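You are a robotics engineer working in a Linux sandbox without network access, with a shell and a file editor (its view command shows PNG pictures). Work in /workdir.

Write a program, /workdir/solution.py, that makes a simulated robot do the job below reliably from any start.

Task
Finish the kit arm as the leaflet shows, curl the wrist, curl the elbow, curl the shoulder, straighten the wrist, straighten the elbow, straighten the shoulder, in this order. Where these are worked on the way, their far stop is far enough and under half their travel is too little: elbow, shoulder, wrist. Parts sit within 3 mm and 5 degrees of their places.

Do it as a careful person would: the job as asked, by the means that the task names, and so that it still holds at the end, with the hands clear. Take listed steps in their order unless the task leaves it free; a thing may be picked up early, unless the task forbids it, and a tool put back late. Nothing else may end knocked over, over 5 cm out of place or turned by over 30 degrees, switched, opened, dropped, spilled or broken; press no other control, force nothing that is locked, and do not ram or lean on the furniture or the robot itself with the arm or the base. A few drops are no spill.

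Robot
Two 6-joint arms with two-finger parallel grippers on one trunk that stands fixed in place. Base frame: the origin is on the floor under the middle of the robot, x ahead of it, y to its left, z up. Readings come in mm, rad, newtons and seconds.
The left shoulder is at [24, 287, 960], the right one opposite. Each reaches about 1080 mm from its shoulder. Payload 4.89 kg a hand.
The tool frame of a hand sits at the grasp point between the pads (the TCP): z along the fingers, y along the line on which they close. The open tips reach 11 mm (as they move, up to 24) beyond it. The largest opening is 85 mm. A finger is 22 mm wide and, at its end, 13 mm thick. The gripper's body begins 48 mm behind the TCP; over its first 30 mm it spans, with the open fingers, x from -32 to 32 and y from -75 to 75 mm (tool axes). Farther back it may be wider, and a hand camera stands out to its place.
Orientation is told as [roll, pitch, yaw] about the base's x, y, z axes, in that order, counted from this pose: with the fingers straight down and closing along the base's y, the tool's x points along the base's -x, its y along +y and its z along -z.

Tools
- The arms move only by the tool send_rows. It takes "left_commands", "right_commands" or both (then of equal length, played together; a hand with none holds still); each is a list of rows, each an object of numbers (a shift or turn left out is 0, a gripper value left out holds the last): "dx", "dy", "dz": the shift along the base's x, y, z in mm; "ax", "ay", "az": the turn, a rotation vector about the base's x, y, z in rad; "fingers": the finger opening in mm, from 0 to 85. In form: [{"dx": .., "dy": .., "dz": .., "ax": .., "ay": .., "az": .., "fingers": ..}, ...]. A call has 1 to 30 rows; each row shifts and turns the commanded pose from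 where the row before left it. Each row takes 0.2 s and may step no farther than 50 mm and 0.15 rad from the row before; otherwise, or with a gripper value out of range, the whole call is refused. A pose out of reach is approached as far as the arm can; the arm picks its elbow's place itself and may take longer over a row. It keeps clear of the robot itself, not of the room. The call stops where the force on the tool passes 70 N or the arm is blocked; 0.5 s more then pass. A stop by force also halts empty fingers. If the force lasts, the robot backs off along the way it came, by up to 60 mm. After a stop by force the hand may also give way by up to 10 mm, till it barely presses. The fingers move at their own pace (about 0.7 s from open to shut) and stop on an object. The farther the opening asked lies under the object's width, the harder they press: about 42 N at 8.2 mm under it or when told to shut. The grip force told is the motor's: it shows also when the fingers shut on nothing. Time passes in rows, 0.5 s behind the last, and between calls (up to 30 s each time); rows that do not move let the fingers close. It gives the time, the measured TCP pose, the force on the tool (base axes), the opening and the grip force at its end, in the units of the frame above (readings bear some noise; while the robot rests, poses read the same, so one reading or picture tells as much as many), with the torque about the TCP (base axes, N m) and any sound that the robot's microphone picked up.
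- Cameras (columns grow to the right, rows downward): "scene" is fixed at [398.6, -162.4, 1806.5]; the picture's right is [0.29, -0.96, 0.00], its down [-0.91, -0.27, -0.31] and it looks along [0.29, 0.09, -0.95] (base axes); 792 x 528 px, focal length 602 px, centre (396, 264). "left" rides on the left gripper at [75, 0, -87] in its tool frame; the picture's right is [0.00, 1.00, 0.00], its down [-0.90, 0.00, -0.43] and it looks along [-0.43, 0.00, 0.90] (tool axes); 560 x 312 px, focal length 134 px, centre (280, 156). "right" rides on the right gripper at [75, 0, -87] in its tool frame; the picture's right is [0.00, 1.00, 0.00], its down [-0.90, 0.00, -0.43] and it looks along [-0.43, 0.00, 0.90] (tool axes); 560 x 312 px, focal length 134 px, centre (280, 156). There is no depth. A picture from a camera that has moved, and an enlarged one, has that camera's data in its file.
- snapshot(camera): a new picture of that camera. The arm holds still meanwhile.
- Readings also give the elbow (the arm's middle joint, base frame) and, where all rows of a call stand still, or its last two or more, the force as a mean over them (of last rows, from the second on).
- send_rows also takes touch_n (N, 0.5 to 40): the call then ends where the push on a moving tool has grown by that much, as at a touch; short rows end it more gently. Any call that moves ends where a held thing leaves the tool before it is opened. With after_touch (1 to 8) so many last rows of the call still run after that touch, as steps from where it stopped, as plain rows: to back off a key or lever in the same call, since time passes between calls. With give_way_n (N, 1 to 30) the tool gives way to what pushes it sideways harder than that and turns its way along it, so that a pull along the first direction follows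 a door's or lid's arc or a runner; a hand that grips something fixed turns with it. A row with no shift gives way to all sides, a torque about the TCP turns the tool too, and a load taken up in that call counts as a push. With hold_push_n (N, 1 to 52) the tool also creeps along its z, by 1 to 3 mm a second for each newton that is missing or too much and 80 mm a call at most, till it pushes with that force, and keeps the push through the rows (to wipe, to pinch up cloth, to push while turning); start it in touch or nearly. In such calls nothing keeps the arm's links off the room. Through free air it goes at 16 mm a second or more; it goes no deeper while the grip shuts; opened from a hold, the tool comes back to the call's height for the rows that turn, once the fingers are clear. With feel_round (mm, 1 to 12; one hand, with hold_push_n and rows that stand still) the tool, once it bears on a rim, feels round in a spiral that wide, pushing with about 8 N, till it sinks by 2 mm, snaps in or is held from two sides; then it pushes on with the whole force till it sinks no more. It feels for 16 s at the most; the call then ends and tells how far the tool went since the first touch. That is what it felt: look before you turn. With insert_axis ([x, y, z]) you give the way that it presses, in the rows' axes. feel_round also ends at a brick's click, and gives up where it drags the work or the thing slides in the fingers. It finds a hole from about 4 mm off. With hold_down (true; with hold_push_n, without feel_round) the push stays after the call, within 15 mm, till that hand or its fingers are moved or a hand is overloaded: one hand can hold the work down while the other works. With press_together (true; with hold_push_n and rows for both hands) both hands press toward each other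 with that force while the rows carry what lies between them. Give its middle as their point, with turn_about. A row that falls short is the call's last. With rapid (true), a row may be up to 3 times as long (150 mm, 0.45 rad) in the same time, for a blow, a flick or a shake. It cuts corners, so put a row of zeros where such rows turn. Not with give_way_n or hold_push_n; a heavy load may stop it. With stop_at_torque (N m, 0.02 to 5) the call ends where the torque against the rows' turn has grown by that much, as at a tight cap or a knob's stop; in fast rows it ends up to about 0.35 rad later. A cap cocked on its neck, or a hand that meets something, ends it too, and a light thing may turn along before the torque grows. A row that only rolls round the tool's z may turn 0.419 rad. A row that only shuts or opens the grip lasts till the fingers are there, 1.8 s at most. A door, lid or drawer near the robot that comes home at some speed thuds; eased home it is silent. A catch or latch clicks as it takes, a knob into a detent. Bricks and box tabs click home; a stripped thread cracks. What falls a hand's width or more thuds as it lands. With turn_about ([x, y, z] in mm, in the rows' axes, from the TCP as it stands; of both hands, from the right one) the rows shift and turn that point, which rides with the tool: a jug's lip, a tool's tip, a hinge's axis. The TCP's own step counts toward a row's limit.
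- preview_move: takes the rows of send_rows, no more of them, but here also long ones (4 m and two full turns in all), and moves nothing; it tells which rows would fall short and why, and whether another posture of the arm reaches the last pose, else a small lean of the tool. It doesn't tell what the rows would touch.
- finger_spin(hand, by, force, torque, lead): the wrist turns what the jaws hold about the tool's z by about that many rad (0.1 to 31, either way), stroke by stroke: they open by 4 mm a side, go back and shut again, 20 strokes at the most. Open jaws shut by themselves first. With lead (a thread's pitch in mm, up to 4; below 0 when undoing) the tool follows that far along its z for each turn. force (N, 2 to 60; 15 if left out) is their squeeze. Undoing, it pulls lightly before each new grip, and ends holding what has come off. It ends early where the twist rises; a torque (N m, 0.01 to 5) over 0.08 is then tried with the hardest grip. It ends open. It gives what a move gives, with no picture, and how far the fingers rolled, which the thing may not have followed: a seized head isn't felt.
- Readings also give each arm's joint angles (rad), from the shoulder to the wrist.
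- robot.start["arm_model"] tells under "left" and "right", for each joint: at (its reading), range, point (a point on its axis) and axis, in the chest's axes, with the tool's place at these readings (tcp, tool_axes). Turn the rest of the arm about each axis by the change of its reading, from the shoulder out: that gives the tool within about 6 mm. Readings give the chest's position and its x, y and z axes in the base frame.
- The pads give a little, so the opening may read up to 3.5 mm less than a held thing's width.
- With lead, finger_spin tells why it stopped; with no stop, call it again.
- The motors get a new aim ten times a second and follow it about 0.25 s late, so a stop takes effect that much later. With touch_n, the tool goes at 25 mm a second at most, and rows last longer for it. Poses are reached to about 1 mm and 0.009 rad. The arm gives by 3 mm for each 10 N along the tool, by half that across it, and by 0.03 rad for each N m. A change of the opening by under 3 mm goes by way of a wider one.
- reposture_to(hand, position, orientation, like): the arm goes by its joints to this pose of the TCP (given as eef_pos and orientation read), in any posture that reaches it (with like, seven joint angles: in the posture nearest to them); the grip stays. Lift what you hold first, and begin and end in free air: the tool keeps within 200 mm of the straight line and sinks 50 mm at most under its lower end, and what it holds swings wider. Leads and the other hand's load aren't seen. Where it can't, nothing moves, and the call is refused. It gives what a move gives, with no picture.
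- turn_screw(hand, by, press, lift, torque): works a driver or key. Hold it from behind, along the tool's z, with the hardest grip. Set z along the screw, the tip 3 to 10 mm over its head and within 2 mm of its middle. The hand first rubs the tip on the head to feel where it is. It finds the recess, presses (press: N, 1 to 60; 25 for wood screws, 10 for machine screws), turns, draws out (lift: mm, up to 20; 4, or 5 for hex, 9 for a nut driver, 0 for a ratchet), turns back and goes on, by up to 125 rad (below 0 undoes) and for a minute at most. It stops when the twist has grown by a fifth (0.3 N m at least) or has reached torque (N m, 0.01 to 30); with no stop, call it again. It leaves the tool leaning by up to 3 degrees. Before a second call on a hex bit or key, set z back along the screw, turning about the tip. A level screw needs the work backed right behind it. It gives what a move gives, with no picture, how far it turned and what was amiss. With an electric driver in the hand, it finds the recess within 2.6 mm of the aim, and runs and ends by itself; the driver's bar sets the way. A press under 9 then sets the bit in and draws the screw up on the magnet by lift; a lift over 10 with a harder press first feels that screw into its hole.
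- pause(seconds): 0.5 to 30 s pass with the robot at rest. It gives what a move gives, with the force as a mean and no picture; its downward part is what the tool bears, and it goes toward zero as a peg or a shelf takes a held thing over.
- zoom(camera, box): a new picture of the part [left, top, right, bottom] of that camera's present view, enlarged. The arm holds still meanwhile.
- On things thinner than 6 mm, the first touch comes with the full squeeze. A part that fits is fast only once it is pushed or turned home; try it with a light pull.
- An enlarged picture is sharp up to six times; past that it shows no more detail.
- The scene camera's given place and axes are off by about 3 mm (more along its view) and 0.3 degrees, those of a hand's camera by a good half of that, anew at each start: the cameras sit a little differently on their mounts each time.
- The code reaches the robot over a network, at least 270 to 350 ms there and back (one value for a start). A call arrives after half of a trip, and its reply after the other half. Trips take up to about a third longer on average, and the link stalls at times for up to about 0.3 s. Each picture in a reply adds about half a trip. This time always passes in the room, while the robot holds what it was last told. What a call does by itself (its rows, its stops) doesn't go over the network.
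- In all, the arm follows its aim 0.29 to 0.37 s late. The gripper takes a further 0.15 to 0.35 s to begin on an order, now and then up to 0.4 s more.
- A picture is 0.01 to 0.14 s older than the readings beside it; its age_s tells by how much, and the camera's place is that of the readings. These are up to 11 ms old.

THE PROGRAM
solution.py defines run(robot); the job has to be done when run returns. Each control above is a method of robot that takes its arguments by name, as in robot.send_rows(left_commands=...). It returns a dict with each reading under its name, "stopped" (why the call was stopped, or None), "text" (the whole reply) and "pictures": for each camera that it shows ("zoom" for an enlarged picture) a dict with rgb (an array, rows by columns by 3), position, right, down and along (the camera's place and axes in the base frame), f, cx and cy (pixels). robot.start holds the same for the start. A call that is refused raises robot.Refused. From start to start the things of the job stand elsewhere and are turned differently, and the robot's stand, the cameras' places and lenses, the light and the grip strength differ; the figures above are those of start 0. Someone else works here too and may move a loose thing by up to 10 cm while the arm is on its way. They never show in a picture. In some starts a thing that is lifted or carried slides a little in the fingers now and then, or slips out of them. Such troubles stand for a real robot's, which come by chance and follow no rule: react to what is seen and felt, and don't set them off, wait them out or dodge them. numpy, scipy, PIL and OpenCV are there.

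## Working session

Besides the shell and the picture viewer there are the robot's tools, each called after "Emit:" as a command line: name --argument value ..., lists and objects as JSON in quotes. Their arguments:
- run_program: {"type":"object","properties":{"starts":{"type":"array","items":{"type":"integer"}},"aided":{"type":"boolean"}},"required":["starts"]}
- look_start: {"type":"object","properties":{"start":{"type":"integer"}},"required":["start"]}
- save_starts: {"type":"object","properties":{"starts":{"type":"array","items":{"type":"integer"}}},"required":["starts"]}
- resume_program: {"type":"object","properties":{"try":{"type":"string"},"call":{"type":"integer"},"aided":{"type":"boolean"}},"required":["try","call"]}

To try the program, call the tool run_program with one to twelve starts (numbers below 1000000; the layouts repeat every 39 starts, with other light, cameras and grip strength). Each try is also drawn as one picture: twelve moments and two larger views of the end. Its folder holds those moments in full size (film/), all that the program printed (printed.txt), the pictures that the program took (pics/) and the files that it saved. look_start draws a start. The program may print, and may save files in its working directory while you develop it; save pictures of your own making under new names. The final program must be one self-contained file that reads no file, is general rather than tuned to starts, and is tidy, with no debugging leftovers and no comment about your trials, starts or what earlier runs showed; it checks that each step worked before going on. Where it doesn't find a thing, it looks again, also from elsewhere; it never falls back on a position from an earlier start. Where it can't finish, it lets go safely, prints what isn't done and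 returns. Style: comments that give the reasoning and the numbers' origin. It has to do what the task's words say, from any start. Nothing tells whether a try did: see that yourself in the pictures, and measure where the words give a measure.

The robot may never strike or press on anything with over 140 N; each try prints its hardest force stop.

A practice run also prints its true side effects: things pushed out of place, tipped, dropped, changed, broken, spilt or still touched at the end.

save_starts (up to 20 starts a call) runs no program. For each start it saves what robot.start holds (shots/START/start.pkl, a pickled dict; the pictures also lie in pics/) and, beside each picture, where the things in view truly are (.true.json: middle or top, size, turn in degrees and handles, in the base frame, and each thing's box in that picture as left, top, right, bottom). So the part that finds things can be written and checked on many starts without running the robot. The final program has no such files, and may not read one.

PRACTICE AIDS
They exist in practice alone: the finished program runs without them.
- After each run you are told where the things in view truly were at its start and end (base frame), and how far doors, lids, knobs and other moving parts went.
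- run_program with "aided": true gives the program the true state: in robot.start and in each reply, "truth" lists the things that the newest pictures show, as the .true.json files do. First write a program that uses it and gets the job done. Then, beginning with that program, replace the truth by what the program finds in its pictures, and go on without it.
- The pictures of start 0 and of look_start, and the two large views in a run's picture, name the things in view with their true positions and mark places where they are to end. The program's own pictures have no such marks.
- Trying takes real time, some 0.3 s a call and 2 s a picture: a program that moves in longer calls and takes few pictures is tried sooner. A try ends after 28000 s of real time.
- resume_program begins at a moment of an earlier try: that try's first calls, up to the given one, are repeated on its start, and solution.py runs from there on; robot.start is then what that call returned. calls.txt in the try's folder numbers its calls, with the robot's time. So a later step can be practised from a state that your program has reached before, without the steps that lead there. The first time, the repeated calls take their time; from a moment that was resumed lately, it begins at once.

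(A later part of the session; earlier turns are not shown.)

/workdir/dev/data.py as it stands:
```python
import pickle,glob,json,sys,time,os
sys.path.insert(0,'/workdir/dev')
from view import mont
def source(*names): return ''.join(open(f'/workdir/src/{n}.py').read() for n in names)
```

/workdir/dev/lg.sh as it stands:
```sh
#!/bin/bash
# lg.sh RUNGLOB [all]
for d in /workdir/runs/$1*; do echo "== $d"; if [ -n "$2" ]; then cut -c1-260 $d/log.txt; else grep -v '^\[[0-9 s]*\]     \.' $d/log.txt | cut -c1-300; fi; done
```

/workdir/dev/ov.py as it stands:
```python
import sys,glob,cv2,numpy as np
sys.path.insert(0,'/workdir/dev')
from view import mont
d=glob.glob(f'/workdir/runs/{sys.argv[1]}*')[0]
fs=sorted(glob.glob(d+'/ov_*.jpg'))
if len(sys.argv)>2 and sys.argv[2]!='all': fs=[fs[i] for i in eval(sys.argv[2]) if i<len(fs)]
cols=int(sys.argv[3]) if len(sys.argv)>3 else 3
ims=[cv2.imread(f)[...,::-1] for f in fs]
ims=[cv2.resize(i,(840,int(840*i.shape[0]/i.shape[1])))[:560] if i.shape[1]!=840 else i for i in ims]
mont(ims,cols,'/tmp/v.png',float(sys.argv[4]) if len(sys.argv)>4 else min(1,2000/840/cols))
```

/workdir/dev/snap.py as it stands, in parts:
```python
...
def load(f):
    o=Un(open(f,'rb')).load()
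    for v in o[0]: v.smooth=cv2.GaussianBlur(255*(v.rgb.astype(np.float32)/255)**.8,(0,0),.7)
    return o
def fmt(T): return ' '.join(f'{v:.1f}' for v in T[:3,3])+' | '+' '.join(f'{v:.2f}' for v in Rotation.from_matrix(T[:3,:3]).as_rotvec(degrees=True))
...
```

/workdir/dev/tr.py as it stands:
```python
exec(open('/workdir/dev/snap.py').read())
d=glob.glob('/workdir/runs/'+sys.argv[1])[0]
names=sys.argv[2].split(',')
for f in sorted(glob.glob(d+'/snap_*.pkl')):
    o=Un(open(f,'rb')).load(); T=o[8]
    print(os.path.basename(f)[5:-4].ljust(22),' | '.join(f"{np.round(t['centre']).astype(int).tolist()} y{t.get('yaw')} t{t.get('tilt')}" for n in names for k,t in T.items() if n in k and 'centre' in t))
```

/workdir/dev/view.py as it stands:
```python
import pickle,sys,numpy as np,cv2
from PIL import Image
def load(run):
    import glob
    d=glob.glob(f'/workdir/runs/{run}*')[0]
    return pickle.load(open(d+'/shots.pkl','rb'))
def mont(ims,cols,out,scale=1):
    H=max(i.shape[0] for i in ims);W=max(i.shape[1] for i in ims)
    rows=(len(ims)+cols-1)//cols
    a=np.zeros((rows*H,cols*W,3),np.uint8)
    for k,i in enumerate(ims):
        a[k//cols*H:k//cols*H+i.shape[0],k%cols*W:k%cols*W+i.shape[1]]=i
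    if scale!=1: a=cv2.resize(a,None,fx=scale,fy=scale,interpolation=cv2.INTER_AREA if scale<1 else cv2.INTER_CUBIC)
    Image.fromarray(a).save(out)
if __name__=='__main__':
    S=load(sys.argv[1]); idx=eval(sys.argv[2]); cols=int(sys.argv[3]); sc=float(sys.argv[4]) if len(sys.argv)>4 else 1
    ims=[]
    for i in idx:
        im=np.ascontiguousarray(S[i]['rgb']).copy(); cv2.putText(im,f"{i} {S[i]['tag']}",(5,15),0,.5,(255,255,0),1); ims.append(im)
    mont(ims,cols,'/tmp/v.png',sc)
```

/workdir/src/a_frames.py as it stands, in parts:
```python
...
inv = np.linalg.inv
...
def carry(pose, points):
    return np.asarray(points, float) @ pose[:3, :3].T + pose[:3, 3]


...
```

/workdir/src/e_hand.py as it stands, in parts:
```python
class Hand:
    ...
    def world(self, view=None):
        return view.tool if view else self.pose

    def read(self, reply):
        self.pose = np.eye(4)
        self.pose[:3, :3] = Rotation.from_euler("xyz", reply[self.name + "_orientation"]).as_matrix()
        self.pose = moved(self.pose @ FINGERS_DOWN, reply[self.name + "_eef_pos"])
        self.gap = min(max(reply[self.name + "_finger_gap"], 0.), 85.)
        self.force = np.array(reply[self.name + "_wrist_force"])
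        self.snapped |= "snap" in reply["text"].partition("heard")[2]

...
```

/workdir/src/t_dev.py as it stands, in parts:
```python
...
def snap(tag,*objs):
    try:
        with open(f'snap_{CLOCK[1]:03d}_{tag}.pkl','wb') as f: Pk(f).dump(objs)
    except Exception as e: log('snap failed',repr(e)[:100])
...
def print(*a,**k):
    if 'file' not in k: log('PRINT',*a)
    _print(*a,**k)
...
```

```bash
cd /workdir; dev/lg.sh 017_start4 all | sed -n '/^\[169 /,/^\[214 /p' | cut -c1-170; python dev/ov.py 017_start4 "[35,36,47,50,51]" 3; cp /tmp/v.png /tmp/v1.png; python dev/ov.py 017_start7 "[40,41,43,48,49,50]" 3
```

```text
[169 377s] measure_load wrist ->  moved -1.3 0.0 2.8 | -0.3 3.8 0.0 err [ 1.7  0.5 -3.1] yaw 0.5 tilt 4/1 angles 0.3/0.0 -0.8/0.0 0.4/0.0 kit 819.5 -112.8 741.6 | -0.0 -0
[170 380s]     . r 3   [818.7, -114.6, 1045.7] F [-0.2, -0.6, -1.0] T [-0.04, 0.02, 0.03] gap 12.1 27.9  
[171 381s]     . r 1   [819.6, -114.3, 1046.5] F [0.1, 0.9, 0.1] T [-0.04, 0.01, 0.0] gap 12.1 28.2  
[172 382s]     . r 1   [818.2, -113.3, 1046.4] F [-0.5, 0.5, -0.7] T [0.01, -0.02, 0.0] gap 12.1 28.0  
[173 383s]     . r 1   [818.3, -113.3, 1046.4] F [0.3, 0.5, -0.1] T [-0.02, 0.03, 0.02] gap 12.1 27.7  
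[174 384s]     . r 1   [819.2, -113.1, 1046.5] F [0.1, 0.0, -0.6] T [-0.03, 0.01, -0.01] gap 12.1 28.1  
[175 386s]     . r 3   [818.3, -113.4, 1043.1] F [-0.6, -0.4, -1.0] T [-0.02, -0.03, 0.05] gap 12.1 28.0  
[176 388s]     . r 3   [819.6, -114.2, 1040.5] F [0.3, 0.0, 0.1] T [0.02, -0.01, 0.0] gap 12.1 27.6  
[177 389s]     . r 3   [818.3, -113.4, 1038.0] F [0.6, 0.1, 2.7] T [-0.02, -0.03, -0.01] gap 12.1 28.0  
[178 391s]     . r 3   [818.4, -113.1, 1034.3] F [-0.2, 0.8, -0.2] T [0.04, -0.02, -0.01] gap 12.1 28.0  
[179 392s]     . r 3   [818.2, -113.0, 1033.3] F [-1.2, 2.0, 4.0] T [0.06, -0.01, 0.04] gap 12.1 28.1  
[180 394s]     . r 3   [818.2, -113.0, 1033.1] F [-0.9, 2.5, 9.7] T [0.02, -0.04, 0.01] gap 12.1 27.3  
[181 395s]     . r 3   [818.0, -113.2, 1033.1] F [-1.2, 2.6, 15.4] T [0.03, -0.01, 0.0] gap 12.1 27.8  
[182 396s]     . r 1   [818.4, -112.9, 1033.2] F [-1.7, 0.6, 4.1] T [-0.04, 0.02, -0.01] gap 12.1 27.9  
[182 396s] press claw servo ->  -0.1 0.9 0.6 | -0.0 0.3 0.0 snapped False  cpu 0
[183 399s]     . r 3  17.1 [818.4, -112.9, 1033.2] F [0.3, -0.1, -0.4] T [0.02, 0.0, -0.05] gap 17.1 0.1  
[184 400s]     . r 1   [818.4, -112.9, 1034.2] F [-0.9, 0.3, -0.5] T [0.02, -0.03, 0.0] gap 17.1 0.0  
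[185 402s]     . r 3  0.0 [818.4, -112.9, 1034.2] F [0.3, 0.9, -0.1] T [0.0, 0.02, 0.01] gap 12.5 28.1  
[186 404s]     . r 3   [818.7, -112.7, 1033.7] F [-3.1, 2.8, 4.0] T [-0.04, -0.05, -0.01] gap 12.5 27.3  heard: snap
[187 405s]     . r 1   [818.6, -112.7, 1033.3] F [-0.4, 0.8, 3.1] T [0.01, -0.03, 0.02] gap 11.8 27.7  heard: pop
[187 405s] press claw servo ->  0.3 0.9 -0.3 | -0.0 0.2 0.1 snapped True  cpu 0
[187 405s] press_home claw servo ->  True at 0.3 0.9 -0.3 | -0.0 0.2 0.1  cpu 0
[188 407s]     . r 3  24.25 [819.6, -112.5, 1033.3] F [-0.5, 0.1, -0.2] T [0.0, 0.0, 0.01] gap 24.1 0.0  
[189 408s]     . r 4   [815.8, -114.6, 1087.9] F [0.1, 0.4, -0.2] T [0.01, 0.0, 0.03] gap 24.1 0.0  
[190 408s] check_seat claw servo right ->  True at 0.0 0.0 0.0 | 0.0 0.0 0.0 err [ 2.1  0.9 -0.3] yaw -0.2 tilt 1/3 share 0.37 ov47-47 cpu 1
[190 408s] mount claw servo ->    cpu 25
[190 408s] plan claw ->  right w19/31 t[10, 9] h12.0/-0  cpu 1
[191 416s]     . r 20  31.2 [748.7, -201.1, 823.6] F [-0.5, -0.3, -0.3] T [0.0, -0.04, 0.01] gap 31.2 0.1  
[192 416s]   search claw 2.0s [(1.39, 739, -195, 767, 1.0), (1.35, 739, -195, 767, 1.0), (0.85, 730, -195, 768, 1.0), (0.82, 731, -194, 768, 1.0)] true [737.0, -196.0, 76
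[192 416s] confirm claw ->  True err [ 1.6  0.7 -1.7] yaw -0.0 tilt 0/0 share 0.28 ov48-48 cpu 1
[192 416s] plan claw ->  right w19/31 t[10, 9] h12.0/-0  cpu 0
[193 419s]     . r 3  31.2 [749.3, -198.8, 822.5] F [-0.8, 0.6, 0.2] T [-0.02, 0.05, 0.04] gap 31.2 0.2  
[194 419s]   search claw 2.2s [(1.34, 738, -196, 767, 1.0), (1.33, 738, -196, 767, 1.0), (0.9, 730, -197, 767, 1.0), (0.86, 730, -197, 767, 1.0)] true [737.0, -196.0, 769
[194 419s] confirm claw ->  True err [ 1.5  0.4 -1.9] yaw 0.1 tilt 0/0 share 0.24 ov49-49 cpu 1
[194 419s] approach claw ->    cpu 3
[195 424s]     . r 10 {'touch_n': 6}  [741.4, -195.9, 771.0] F [0.0, -0.7, 0.2] T [-0.02, 0.02, -0.01] gap 31.2 0.0  
[196 425s]     . r 1   [740.9, -197.3, 771.4] F [-0.3, -0.6, 0.6] T [-0.01, 0.0, -0.03] gap 31.2 0.0  
[197 426s]     . r 1   [740.5, -196.2, 770.1] F [0.9, -0.3, -0.6] T [0.01, 0.03, 0.02] gap 31.2 0.1  
[198 428s]     . r 3  0.0 [740.5, -196.1, 770.1] F [0.2, 0.2, 0.0] T [0.02, -0.01, 0.01] gap 18.7 27.8  
[199 431s]     . r 13 {'touch_n': 8}  [740.7, -195.8, 830.8] F [0.1, 0.1, -0.5] T [-0.01, 0.02, 0.02] gap 18.7 27.6  
[199 431s] pick_up claw ->  gap 18.7  cpu 0
[200 438s]     . r 25   [818.1, -112.6, 1071.1] F [-0.7, 0.3, -0.4] T [-0.01, 0.03, -0.03] gap 18.7 27.9  
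[201 439s]     . r 1   [818.2, -112.6, 1073.4] F [-0.4, 0.0, 0.0] T [-0.01, 0.06, 0.0] gap 18.7 27.7  
[202 439s] measure_load claw servo ->  moved -0.3 -0.0 1.2 | -0.0 0.4 0.1 err [ 3.3 -0.4 -0.4] yaw 0.1 tilt 1/1 angles 0.4/0.2 -0.4/0.3 0.2/2.8 kit 820.8 -112.2 741.6 | -
[203 442s]     . r 3   [819.0, -113.6, 1059.2] F [-0.4, 0.5, 0.3] T [0.0, -0.01, 0.0] gap 18.7 28.2  
[204 443s]     . r 1   [817.7, -113.6, 1061.5] F [-0.6, 0.1, -0.2] T [0.01, 0.02, -0.01] gap 18.7 27.6  
[205 445s]     . r 1   [818.9, -114.3, 1062.6] F [0.3, 0.0, -0.5] T [-0.01, 0.02, 0.03] gap 18.7 27.3  
[206 446s]     . r 3   [818.6, -115.4, 1060.7] F [-0.6, -0.5, -0.1] T [0.01, 0.04, -0.03] gap 18.7 27.0  
[207 448s]     . r 3   [817.3, -115.8, 1057.3] F [0.4, 0.0, 0.1] T [-0.02, 0.01, -0.02] gap 18.7 27.4  
[208 449s]     . r 3   [818.8, -114.3, 1054.0] F [-0.2, -0.4, -0.2] T [-0.01, -0.01, -0.01] gap 18.7 27.5  
[209 451s]     . r 3   [818.1, -115.3, 1051.6] F [-0.5, 0.6, 0.4] T [0.04, 0.01, 0.01] gap 18.7 27.4  
[210 452s]     . r 3   [818.4, -114.5, 1051.4] F [-1.2, 0.8, 6.8] T [0.01, 0.06, 0.01] gap 18.7 28.1  heard: snap
[211 454s]     . r 1   [818.2, -114.8, 1051.5] F [-0.3, 0.8, 3.2] T [0.06, 0.02, 0.04] gap 18.7 27.7  
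[211 454s] press claw ->  0.4 -0.1 7.2 | -0.3 0.2 -0.2 snapped True  cpu 0
[211 454s] press_home claw ->  True at 0.4 -0.1 7.2 | -0.3 0.2 -0.2  cpu 0
[212 456s]     . r 3  31.2 [818.9, -114.5, 1050.9] F [0.0, 0.4, 0.5] T [-0.02, 0.04, 0.02] gap 30.8 0.0  heard: thud
[213 457s]     . r 4   [812.4, -120.9, 1104.2] F [0.5, -0.3, 1.3] T [0.0, 0.01, 0.02] gap 30.8 0.1  
[214 457s] check_seat claw right ->  True at 0.0 0.0 0.0 | 0.0 0.0 0.0 err [-121.1    6.9  287.5] yaw 87.0 tilt 3/91 share 0.39 ov51-51 cpu 1
```

View /tmp/v1.png

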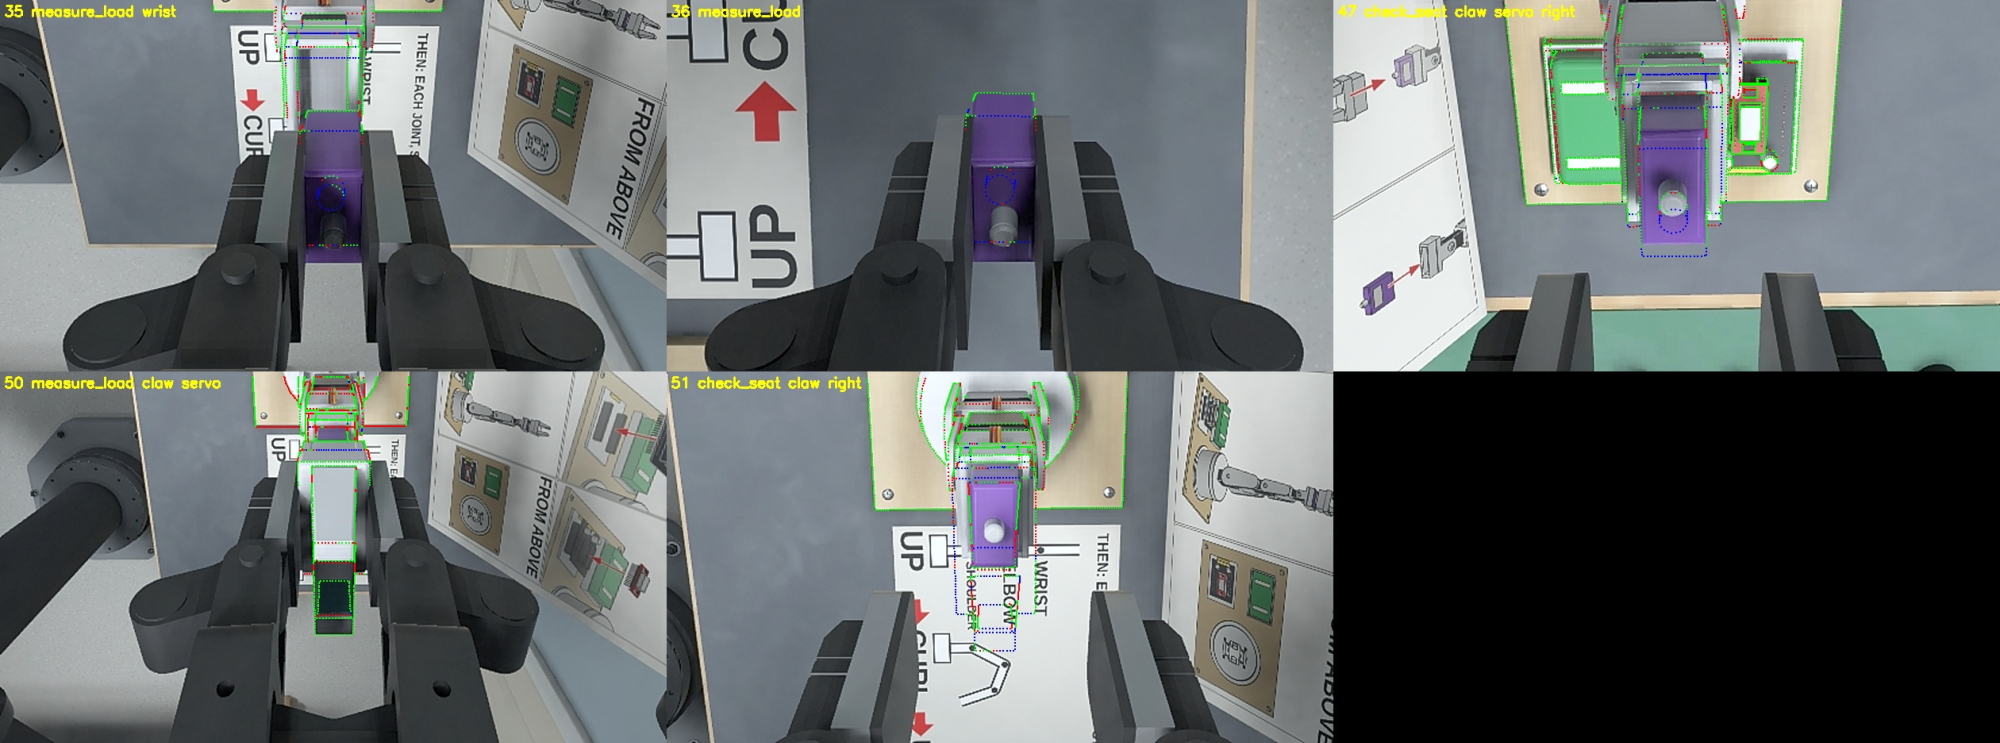

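View /tmp/v.png

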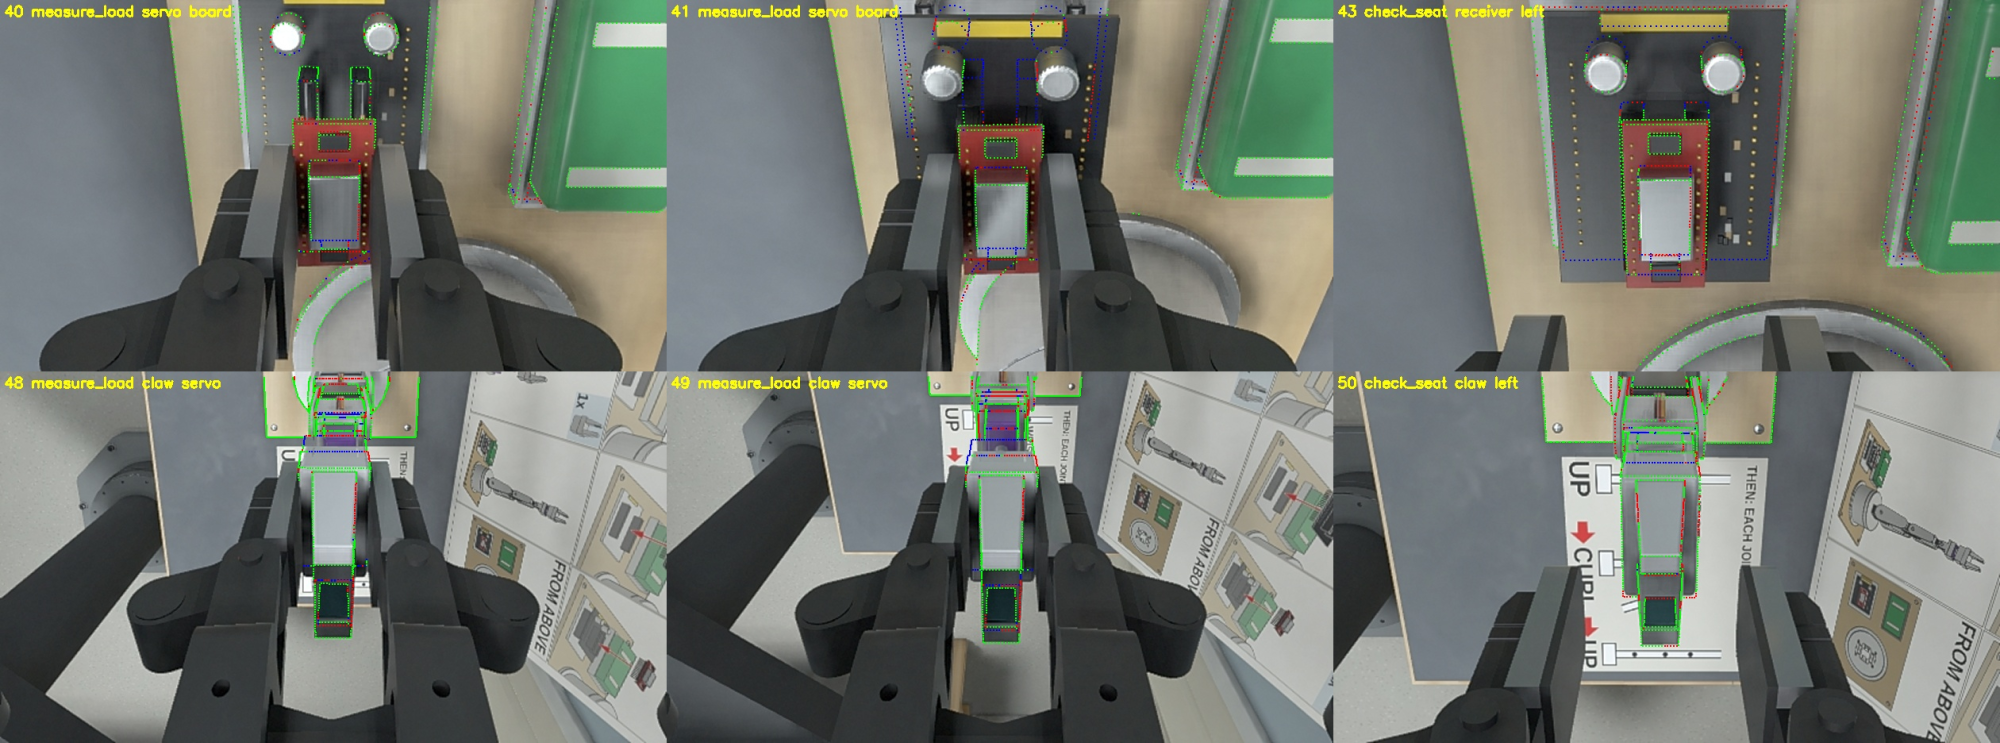

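```bash
cd /workdir; dev/lg.sh 017_start0 | grep -v 'search\|approach\|free_hand' | cut -c1-200 | sed -n '8,70p'; grep -h -o 'heard: .*' runs/01[3-7]*/log.txt | sort | uniq -c
```

```text
[29 73s] pick_up battery ->  gap 67.8  cpu 0
[32 81s] measure_load ->  moved -0.0 0.1 -0.1 | 1.2 0.2 -0.0 err [ 0.1 -0.1  0.5] yaw 0.5 tilt 2/0 angles 0.0/0.0 0.0/0.0 0.0/0.0 kit 808.1 -49.9 742.0 | -0.0 -0.0 0.0 share 0.79 ov16-16 cpu 1
[40 93s] press battery ->  -0.4 0.0 3.0 | 0.0 0.2 0.1 snapped False  cpu 0
[40 93s] press_home battery ->  True at -0.4 0.0 3.0 | 0.0 0.2 0.1  cpu 0
[43 97s] check_seat battery left ->  True at -0.3 -0.6 -0.6 | -0.9 0.2 0.1 err [0.5 0.  0.5] yaw 0.0 tilt 1/0 share 0.75 ov17-17 cpu 0
[43 97s] mount battery ->    cpu 10
[43 97s] plan servo board ->  right w46/58 t[10, 10] h5.0/0 REGRIP  cpu 3
[53 125s] survey ->  kit 809.2 -51.3 741.8 | -0.0 -0.0 0.1 true [808.0, -50.0, 827.0] cam 0.5 -1.0 2.2 | 0.0 0.1 0.1 share 0.73 ov18-23 cpu 6
[56 138s] confirm servo board ->  True err [ 2.1 -3.   0.1] yaw 0.1 tilt 0/0 share 0.10 ov24-24 cpu 1
[56 138s] plan servo board ->  right w46/58 t[10, 10] h5.0/0 REGRIP  cpu 3
[58 144s] confirm servo board ->  True err [ 2.5 -2.8  0.1] yaw 0.1 tilt 0/0 share 0.12 ov25-25 cpu 1
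[64 159s] pick_up servo board ->  gap 46.0  cpu 0
[67 169s] measure_load ->  moved -0.8 0.2 -0.3 | 0.3 10.5 -0.1 err [ 2.3  0.9 -0.8] yaw 0.2 tilt 11/0 angles 0.0/0.0 0.0/0.0 0.0/0.0 kit 810.4 -50.4 741.8 | -0.0 -0.0 0.0 share 0.37 ov26-26 cpu 1
[71 179s] set_down servo board ->    cpu 1
[71 179s] plan servo board ->  right w46/58 t[1, 0] h9.0/0  cpu 0
[73 181s] confirm servo board ->  True err [3.1 0.8 2.3] yaw 0.1 tilt 1/0 share 0.12 ov27-27 cpu 1
[73 181s] plan servo board ->  right w46/58 t[1, 0] h9.0/0  cpu 0
[75 184s] confirm servo board ->  True err [2.9 0.5 1.9] yaw 0.1 tilt 1/0 share 0.10 ov28-28 cpu 1
[80 197s] pick_up servo board ->  gap 46.1  cpu 0
[83 202s] measure_load ->  moved 0.6 -0.1 -1.5 | -0.7 0.6 -0.1 err [2.  0.3 0.5] yaw -0.4 tilt 1/1 angles 0.0/0.0 0.0/0.0 0.0/0.0 kit 810.2 -50.1 741.8 | -0.0 -0.0 0.0 share 0.64 ov29-29 cpu 1
[96 221s] press servo board ->  0.6 0.7 2.5 | -0.3 0.3 -0.1 snapped False  cpu 0
[105 236s] press servo board ->  -0.7 1.1 2.3 | -0.6 0.3 -0.0 snapped False  cpu 0
[105 236s] press_home servo board ->  False at -0.7 1.1 2.3 | -0.6 0.3 -0.0  cpu 0
[107 238s] measure_load ->  moved 0.3 -0.1 -6.1 | -0.8 0.9 0.0 err [ 2.6 -0.1  0.6] yaw 0.1 tilt 0/1 angles 0.0/0.0 0.0/0.0 0.0/0.0 kit 810.4 -50.1 741.8 | -0.0 -0.0 0.0 share 0.63 ov30-30 cpu 1
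[119 256s] press servo board ->  -2.0 1.1 -0.4 | -0.0 0.3 -0.5 snapped False  cpu 0
[128 270s] press servo board ->  -2.2 2.0 -0.5 | 0.1 0.2 -0.5 snapped False  cpu 0
[128 270s] press_home servo board ->  False at -2.2 2.0 -0.5 | 0.1 0.2 -0.5  cpu 0
[130 272s] measure_load ->  moved 0.2 -0.1 -5.4 | -1.0 0.9 0.1 err [ 1.9 -0.4  0.2] yaw -0.4 tilt 1/1 angles 0.0/0.0 0.0/0.0 0.0/0.0 kit 810.2 -50.4 741.8 | 0.0 -0.0 0.0 share 0.63 ov31-31 cpu 1
[142 291s] press servo board ->  1.5 0.7 -0.4 | 0.2 0.3 -0.4 snapped False  cpu 0
[151 306s] press servo board ->  1.5 0.8 -0.3 | -0.2 0.2 -0.5 snapped False  cpu 0
[151 306s] press_home servo board ->  False at 1.5 0.8 -0.3 | -0.2 0.2 -0.5  cpu 0
[152 308s] PRINT the servo board does not go in
[156 318s] measure_load ->  moved 0.7 -0.1 -4.3 | -0.8 0.8 0.3 err [-0.2 -2.2  0.3] yaw 0.3 tilt 0/1 angles 0.0/0.0 0.0/0.0 0.0/0.0 kit 810.1 -52.3 741.8 | 0.0 -0.0 0.1 share 0.67 ov32-32 cpu 1
[160 328s] set_down servo board ->    cpu 1
[160 328s] plan servo board ->  right w46/58 t[0, 0] h7.0/0  cpu 0
[162 330s] confirm servo board ->  True err [-0.  -2.6  0.3] yaw -0.2 tilt 0/0 share 0.14 ov33-33 cpu 1
[167 343s] pick_up servo board ->  gap 46.0  cpu 0
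[170 351s] measure_load ->  moved 2.0 -0.0 0.3 | -0.1 0.6 -0.0 err [2.3 0.3 0.4] yaw 0.1 tilt 1/0 angles 0.0/0.0 0.0/0.0 0.0/0.0 kit 810.3 -50.2 741.8 | 0.0 -0.0 0.0 share 0.62 ov34-34 cpu 1
[182 370s] press servo board ->  0.2 0.6 2.1 | -0.2 -0.1 0.2 snapped False  cpu 0
[191 384s] press servo board ->  0.9 0.3 1.9 | -0.1 -0.0 0.2 snapped False  cpu 0
[191 384s] press_home servo board ->  False at 0.9 0.3 1.9 | -0.1 -0.0 0.2  cpu 0
[193 386s] measure_load ->  moved 3.1 -0.0 -2.5 | -0.3 1.1 0.0 err [ 2.3 -0.3  0.5] yaw -0.4 tilt 0/0 angles 0.0/0.0 0.0/0.0 0.0/0.0 kit 810.6 -50.1 741.8 | 0.0 -0.0 0.0 share 0.64 ov35-35 cpu 1
[205 404s] press servo board ->  -1.2 0.6 0.2 | -0.1 -0.1 0.0 snapped False  cpu 0
[215 420s] press servo board ->  -1.4 1.6 0.8 | -0.2 0.3 -0.1 snapped False  cpu 0
[215 420s] press_home servo board ->  False at -1.4 1.6 0.8 | -0.2 0.3 -0.1  cpu 0
[217 422s] measure_load ->  moved 3.0 -0.0 -1.4 | -0.2 1.5 -0.0 err [ 2.1 -0.7  0.4] yaw 0.1 tilt 0/0 angles 0.0/-0.0 0.0/-0.0 0.0/-0.0 kit 810.2 -50.2 741.8 | 0.0 -0.0 0.0 share 0.64 ov36-36 cpu 1
[229 440s] press servo board ->  1.3 0.5 0.6 | 0.2 -0.1 0.1 snapped False  cpu 0
[238 455s] press servo board ->  0.5 0.6 0.7 | 0.3 -0.1 0.2 snapped False  cpu 0
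[238 455s] press_home servo board ->  False at 0.5 0.6 0.7 | 0.3 -0.1 0.2  cpu 0
[239 457s] PRINT the servo board does not go in
[242 465s] measure_load ->  moved 1.6 -0.0 -2.9 | -0.3 1.8 0.1 err [-0.2 -2.1  0.1] yaw 0.6 tilt 0/0 angles 0.0/0.0 0.0/0.0 0.0/0.0 kit 810.3 -52.4 741.8 | 0.0 -0.0 0.1 share 0.69 ov37-37 cpu 1
[246 475s] set_down servo board ->    cpu 1
[246 475s] plan servo board ->  right w46/58 t[0, 0] h7.0/0  cpu 0
[248 477s] confirm servo board ->  True err [-0.1 -2.1  0.4] yaw 0.4 tilt 0/0 share 0.13 ov38-38 cpu 1
[248 477s] plan servo board ->  right w46/58 t[0, 0] h7.0/0  cpu 0
[250 480s] confirm servo board ->  True err [-0.1 -1.7  0.3] yaw 0.4 tilt 0/0 share 0.12 ov39-39 cpu 1
[257 496s] pick_up servo board ->  gap 46.0  cpu 0
[260 504s] measure_load ->  moved 1.1 -0.1 -0.4 | -0.2 3.4 0.2 err [2.2 0.8 0.1] yaw -0.3 tilt 3/0 angles 0.0/0.0 0.0/0.0 0.0/0.0 kit 810.4 -50.3 741.8 | 0.0 -0.0 0.0 share 0.48 ov40-40 cpu 1
[260 504s] PRINT the servo board has turned too far in the fingers
[263 514s] measure_load ->  moved 2.2 0.1 0.1 | 0.3 0.3 0.5 err [-0.  -2.4  0.6] yaw 0.4 tilt 3/3 angles 0.0/0.0 0.0/0.0 0.0/0.0 kit 810.2 -52.2 741.8 | 0.0 -0.0 0.1 share 0.66 ov41-41 cpu 1
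[267 524s] set_down servo board ->    cpu 1
[267 524s] plan servo board ->  right w46/58 t[0, 0] h9.0/0  cpu 0
[269 526s] confirm servo board ->  True err [ 0.1 -2.6  0.3] yaw 0.3 tilt 0/0 share 0.12 ov42-42 cpu 1
      4 heard: pop
     30 heard: snap
      5 heard: thud
      1 heard: thud stopped in row 1 (right hand): the held thing left the tool; the commanded pose is now the measured one
```

```bash
cd /workdir; grep -H 'held thing left\|heard: thud\|heard: pop' runs/017*/log.txt | grep -v PRINT | grep -v FAIL | cut -c10-230
```

```text
start1/log.txt:[105 225s]     . l 5   [610.5, 14.0, 819.6] F [-0.2, -0.6, 0.1] T [0.03, -0.01, 0.03] gap 17.4 21.4  heard: pop
start10/log.txt:[71 157s]     . l 16   [406.5, 37.5, 834.5] F [0.3, -2.5, -0.1] T [0.14, -0.1, 0.04] gap 0.1 17.4 stopped in row 9 (left hand): the held thing left the tool; the commanded pose is now the measured one stop
start10/log.txt:[136 307s]     . r 30   [517.3, -2.0, 1037.1] F [0.6, -0.3, -0.2] T [-0.04, -0.01, -0.01] gap 0.0 16.9  heard: thud
start10/log.txt:[137 308s]     . r 11   [517.5, -2.1, 1036.9] F [-0.8, 0.0, 0.4] T [0.0, 0.02, -0.01] gap 0.0 17.1 stopped in row 1 (right hand): the held thing left the tool; the commanded pose is now the measured one he
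start10/log.txt:[592 1182s]     . r 30   [455.9, 14.0, 1008.0] F [-1.3, -0.7, -0.5] T [0.01, -0.01, -0.01] gap 0.0 16.0  heard: thud
start10/log.txt:[593 1183s]     . r 18   [455.8, 14.0, 1008.0] F [0.2, -0.2, 1.1] T [-0.02, -0.03, 0.02] gap 0.0 15.8 stopped in row 1 (right hand): the held thing left the tool; the commanded pose is now the measured one
start12/log.txt:[29 74s]     . l 11   [697.2, 102.8, 833.1] F [-0.1, 0.1, 1.1] T [0.0, 0.01, -0.02] gap 0.0 25.2 stopped in row 11 (left hand): the held thing left the tool; the commanded pose is now the measured one stop
start12/log.txt:[90 222s]     . l 30   [619.2, 107.3, 828.6] F [0.3, -0.5, 0.3] T [0.0, -0.01, -0.02] gap 0.0 25.9 stopped in row 30 (left hand): the held thing left the tool; the commanded pose is now the measured one st
start15/log.txt:[183 482s]     . l 1   [748.4, 54.3, 797.4] F [-0.3, 0.0, 0.6] T [-0.01, 0.0, -0.03] gap 0.0 17.1 stopped in row 1 (left hand): the held thing left the tool; the commanded pose is now the measured one stop
start15/log.txt:[505 1096s]     . r 3  24.0 [707.4, -47.0, 1049.8] F [-0.6, -0.2, -0.8] T [-0.01, 0.02, 0.03] gap 24.0 0.1  heard: thud
start15/log.txt:[512 1106s]     . r 7   [707.5, -45.9, 1057.6] F [-0.2, -0.2, 0.2] T [0.03, -0.04, 0.01] gap 0.1 17.4 stopped in row 4 (right hand): the held thing left the tool; the commanded pose is now the measured one
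start4/log.txt:[187 405s]     . r 1   [818.6, -112.7, 1033.3] F [-0.4, 0.8, 3.1] T [0.01, -0.03, 0.02] gap 11.8 27.7  heard: pop
start4/log.txt:[212 456s]     . r 3  31.2 [818.9, -114.5, 1050.9] F [0.0, 0.4, 0.5] T [-0.02, 0.04, 0.02] gap 30.8 0.0  heard: thud
start7/log.txt:[79 184s]     . l 21   [694.5, 31.1, 841.0] F [0.1, -0.9, -0.7] T [0.03, -0.01, 0.01] gap 0.0 22.2 stopped in row 15 (left hand): the held thing left the tool; the commanded pose is now the measured one sto
start7/log.txt:[141 310s]     . l 5   [798.0, 57.1, 820.0] F [0.9, -0.3, -0.7] T [0.02, -0.03, -0.03] gap 16.3 27.4  heard: pop
```

```bash
cd /workdir; python dev/tr.py 017_start0 board | sed -n '1p;5,30p' | cut -c1-80 | awk 'NR%2==1'; dev/lg.sh 017_start0 all | sed -n '/^\[83 /,/^\[107 /p' | cut -c1-170; python dev/ov.py 017_start0 "[24,26,27,29,30,34]" 3
```

```text
005_find_kit           [730, 170, 751] y-177.0 t0
043_check_seat         [730, 170, 751] y-177.0 t0
056_confirm            [730, 170, 751] y-177.0 t0
067_measure_load       [675, 126, 813] y-90.0 t0
075_confirm            [674, 126, 751] y-90.0 t0
107_measure_load       [774, 55, 782] y-90.0 t1
156_measure_load       [675, 129, 812] y90.0 t1
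170_measure_load       [773, 52, 786] y-90.0 t0
217_measure_load       [774, 57, 786] y-90.0 t0
248_confirm            [674, 130, 751] y89.0 t0
260_measure_load       [774, 49, 785] y-89.0 t0
269_confirm            [674, 128, 751] y90.0 t0
280_measure_load       [775, 51, 786] y-90.0 t0
289_confirm            [677, 132, 751] y90.0 t0
[83 202s] measure_load ->  moved 0.6 -0.1 -1.5 | -0.7 0.6 -0.1 err [2.  0.3 0.5] yaw -0.4 tilt 1/1 angles 0.0/0.0 0.0/0.0 0.0/0.0 kit 810.2 -50.1 741.8 | -0.0 -0.0 0.0 sh
[84 205s]     . r 3   [774.1, 55.9, 787.7] F [-0.7, 0.7, 0.7] T [0.0, -0.02, 0.05] gap 46.1 41.3  
[85 206s]     . r 1   [775.8, 55.2, 788.4] F [-0.4, -0.5, 0.2] T [-0.01, -0.02, -0.01] gap 46.1 41.9  
[86 207s]     . r 1   [774.3, 55.8, 787.1] F [0.4, 0.3, -0.4] T [-0.04, 0.02, -0.04] gap 46.1 42.4  
[87 208s]     . r 1   [775.3, 55.5, 787.7] F [-1.0, 0.4, 0.4] T [0.0, 0.01, 0.04] gap 46.1 41.6  
[88 210s]     . r 2   [775.4, 55.2, 785.2] F [0.3, 0.6, 0.4] T [0.02, 0.04, 0.0] gap 46.1 42.1  
[89 211s]     . r 2   [775.7, 55.1, 782.4] F [0.6, -0.3, 0.6] T [0.0, -0.01, 0.01] gap 46.1 41.4  
[90 213s]     . r 2   [775.7, 54.9, 781.2] F [2.9, -1.7, 3.8] T [-0.02, 0.02, 0.08] gap 46.1 41.4  
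[91 214s]     . r 2   [775.7, 54.9, 781.0] F [1.4, -2.9, 8.8] T [0.03, 0.16, 0.1] gap 46.1 41.7  
[92 216s]     . r 2   [775.7, 54.9, 780.8] F [1.3, -3.3, 12.2] T [0.11, 0.25, 0.16] gap 46.1 41.8  
[93 217s]     . r 2   [775.8, 54.8, 780.4] F [0.7, -3.6, 18.1] T [0.08, 0.38, 0.1] gap 46.1 41.6  
[94 218s]     . r 2   [775.9, 54.8, 780.3] F [-0.7, -1.4, 22.6] T [0.02, 0.53, 0.09] gap 46.1 41.7  
[95 220s]     . r 2   [775.9, 54.8, 780.2] F [-1.8, -2.7, 28.5] T [-0.03, 0.71, 0.12] gap 46.1 42.3  
[96 221s]     . r 1   [775.8, 54.8, 780.5] F [-0.1, -0.4, 6.9] T [0.09, 0.18, 0.1] gap 46.1 41.5  
[96 221s] press servo board ->  0.6 0.7 2.5 | -0.3 0.3 -0.1 snapped False  cpu 0
[97 224s]     . r 3  51.1 [775.8, 54.8, 780.7] F [-0.4, -0.9, 0.7] T [0.0, -0.04, 0.0] gap 51.5 0.1  
[98 225s]     . r 1   [774.6, 54.4, 781.9] F [-0.4, -0.9, 0.1] T [-0.02, -0.03, 0.02] gap 51.5 0.0  
[99 227s]     . r 3  0.0 [775.2, 54.5, 782.3] F [3.7, 0.0, -0.8] T [-0.03, -0.1, 0.02] gap 46.2 41.9  
[100 228s]     . r 2   [775.3, 54.8, 782.2] F [0.4, -2.2, 6.4] T [-0.04, 0.11, 0.07] gap 46.2 41.7  
[101 230s]     . r 2   [775.4, 55.0, 782.1] F [-2.3, -1.8, 12.8] T [-0.06, 0.19, 0.03] gap 46.2 41.5  
[102 231s]     . r 2   [775.4, 55.0, 782.1] F [-0.7, -2.2, 18.0] T [-0.12, 0.28, 0.05] gap 46.2 41.8  
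[103 233s]     . r 2   [775.6, 55.3, 782.0] F [-4.1, -3.0, 22.3] T [-0.09, 0.3, -0.01] gap 46.2 41.6  
[104 234s]     . r 2   [775.7, 55.4, 782.0] F [-2.8, -2.2, 26.5] T [-0.19, 0.38, 0.04] gap 46.2 42.0  
[105 236s]     . r 1   [775.8, 55.8, 782.1] F [-0.8, -1.9, 5.9] T [-0.04, 0.09, 0.01] gap 46.2 41.7  
[105 236s] press servo board ->  -0.7 1.1 2.3 | -0.6 0.3 -0.0 snapped False  cpu 0
[105 236s] press_home servo board ->  False at -0.7 1.1 2.3 | -0.6 0.3 -0.0  cpu 0
[106 238s]     . r 5   [774.0, 55.1, 801.2] F [-0.3, 0.3, -0.3] T [-0.01, 0.01, 0.02] gap 46.2 41.5  
[107 238s] measure_load ->  moved 0.3 -0.1 -6.1 | -0.8 0.9 0.0 err [ 2.6 -0.1  0.6] yaw 0.1 tilt 0/1 angles 0.0/0.0 0.0/0.0 0.0/0.0 kit 810.4 -50.1 741.8 | -0.0 -0.0 0.0 
```

View /tmp/v.png

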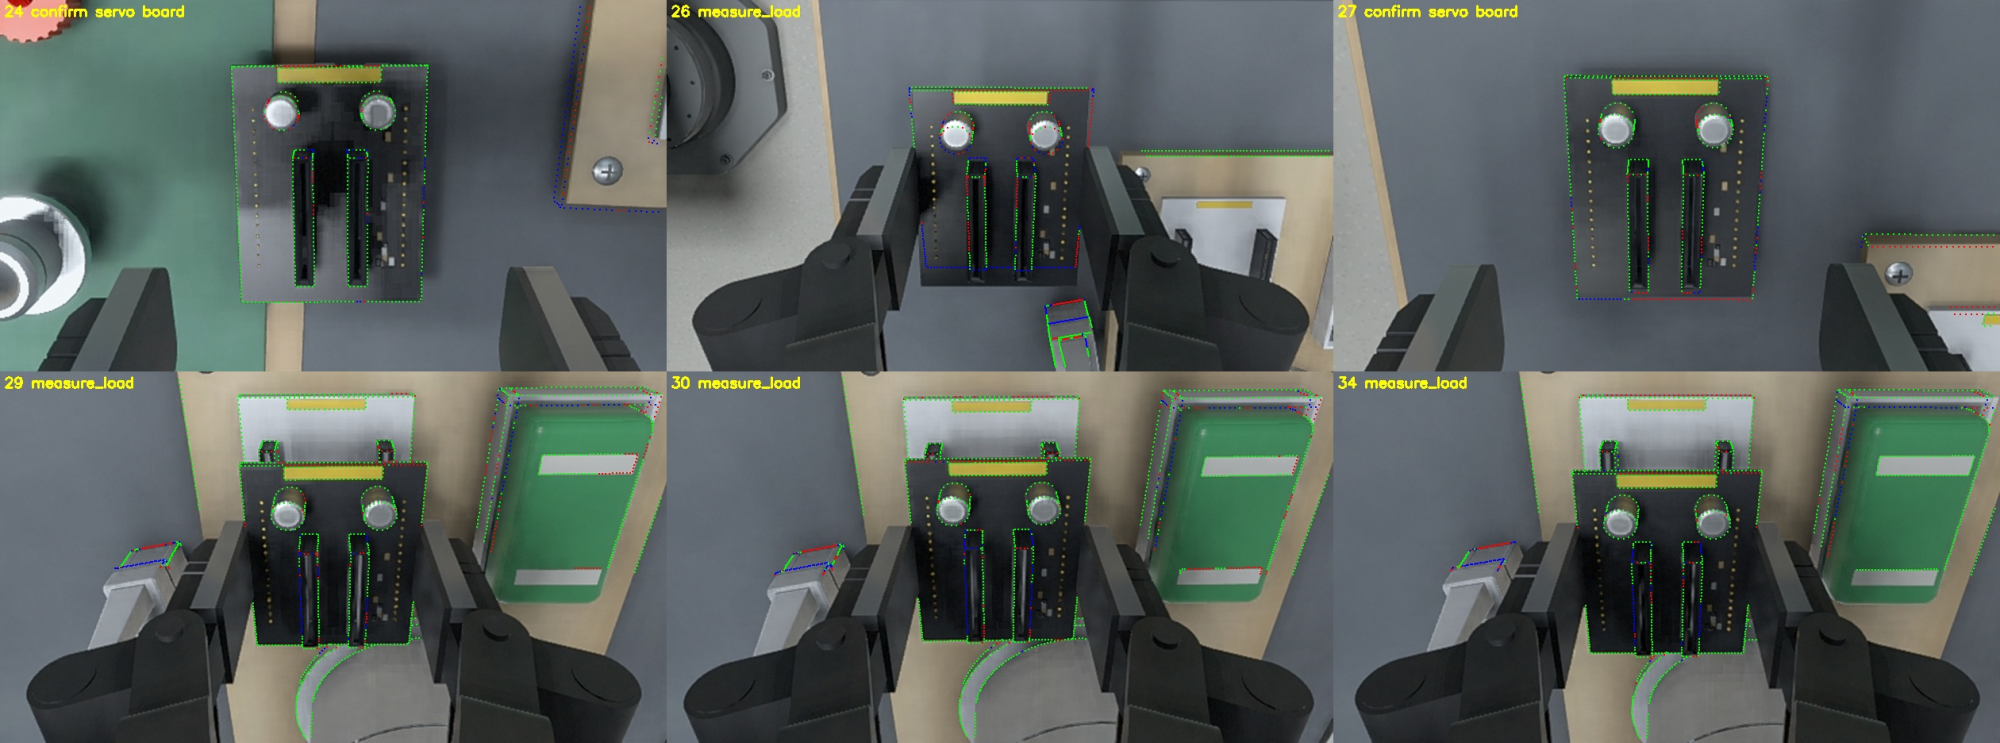

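```bash
cd /workdir; cat > dev/y1.py <<'E'
exec(open('/workdir/dev/snap.py').read())
d='/workdir/runs/017_start0'
for n in (83,107,130,170,193,217):
    o=load(glob.glob(f'{d}/snap_{n:03d}_*')[0]); views,things,kit,hand,before,parts,links,args,T,_=o
    p=parts[1]
    print(n,'tool',fmt(views[0].tool),'aim',fmt(hand.aim)[:20],'part in hand',fmt(p.pose),'part',np.round(carry(p.world(),p.shape.middle),1),'true',T['black servo board']['centre'])
print(fmt(inv(hand.camera.told)@hand.camera.pose), fmt(hand.camera.told))
E
python dev/y1.py; dev/lg.sh 017_start0 all | sed -n '/^\[80 /,/^\[83 /p' | cut -c1-170; grep -h 'plan servo board' runs/01[3-7]*/log.txt | cut -d'>' -f2 | cut -c1-18 | sort | uniq -c
```

```text
83 tool 777.0 53.8 798.3 | 127.50 126.91 -0.28 aim 775.4 54.4 798.5 | 1 part in hand -0.4 -0.1 24.1 | 0.13 -179.44 -1.08 part [777.   53.3 783.5] true [775.0, 53.0, 783.0]
107 tool 776.2 55.4 801.9 | 126.21 126.27 0.16 aim 774.4 55.2 801.8 | 1 part in hand -0.1 -0.1 28.7 | -0.05 -179.14 -1.33 part [776.6  54.9 782.6] true [774.0, 55.0, 782.0]
130 tool 775.6 54.2 804.8 | 125.80 126.88 -0.74 aim 774.0 54.9 804.0 | 1 part in hand -0.0 -0.1 28.0 | -0.10 -179.07 -1.55 part [775.9  53.6 786.2] true [774.0, 54.0, 786.0]
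170 tool 775.3 54.5 801.3 | -127.08 -127.27 0.02 aim 775.0 52.9 800.4 | 1 part in hand -2.2 -0.0 24.3 | 0.00 -179.39 -0.19 part [775.3  52.3 786.4] true [773.0, 52.0, 786.0]
193 tool 776.2 58.5 801.2 | 127.19 126.35 -0.77 aim 775.0 58.3 800.7 | 1 part in hand -3.3 -0.0 27.1 | -0.03 -178.88 -0.44 part [776.3  54.7 783.5] true [774.0, 55.0, 783.0]
217 tool 776.0 60.2 802.9 | 126.29 126.62 -1.08 aim 775.1 59.5 802.5 | 1 part in hand -3.3 -0.0 26.0 | 0.02 -178.49 -0.34 part [776.1  56.3 786.4] true [774.0, 57.0, 786.0]
0.5 -1.0 2.2 | 0.01 0.09 0.11 73.9 -1.0 -87.4 | -19.95 -20.02 88.35
[80 197s]     . r 13 {'touch_n': 8}  [677.2, 126.7, 826.6] F [0.5, -0.2, -0.9] T [-0.03, 0.02, 0.04] gap 46.1 41.6  
[80 197s] pick_up servo board ->  gap 46.1  cpu 0
[81 199s]     . r 8   [775.1, 52.9, 826.9] F [-0.7, 0.3, -1.0] T [-0.05, 0.01, 0.02] gap 46.1 41.4  
[82 202s]     . r 6   [774.9, 53.8, 797.9] F [-0.2, 0.4, -0.5] T [0.02, -0.01, -0.02] gap 46.1 41.7  
[83 202s] measure_load ->  moved 0.6 -0.1 -1.5 | -0.7 0.6 -0.1 err [2.  0.3 0.5] yaw -0.4 tilt 1/1 angles 0.0/0.0 0.0/0.0 0.0/0.0 kit 810.2 -50.1 741.8 | -0.0 -0.0 0.0 sh
      5   left w46/58 t[0,
      4   left w46/58 t[10
      1   left w46/58 t[20
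      1   left w46/58 t[59
      1   left w60/72 t[0,
      1   left w60/72 t[10
      1   left w60/72 t[21
      8   right w46/58 t[0
      4   right w46/58 t[1
      8  FAIL Trouble('the
```

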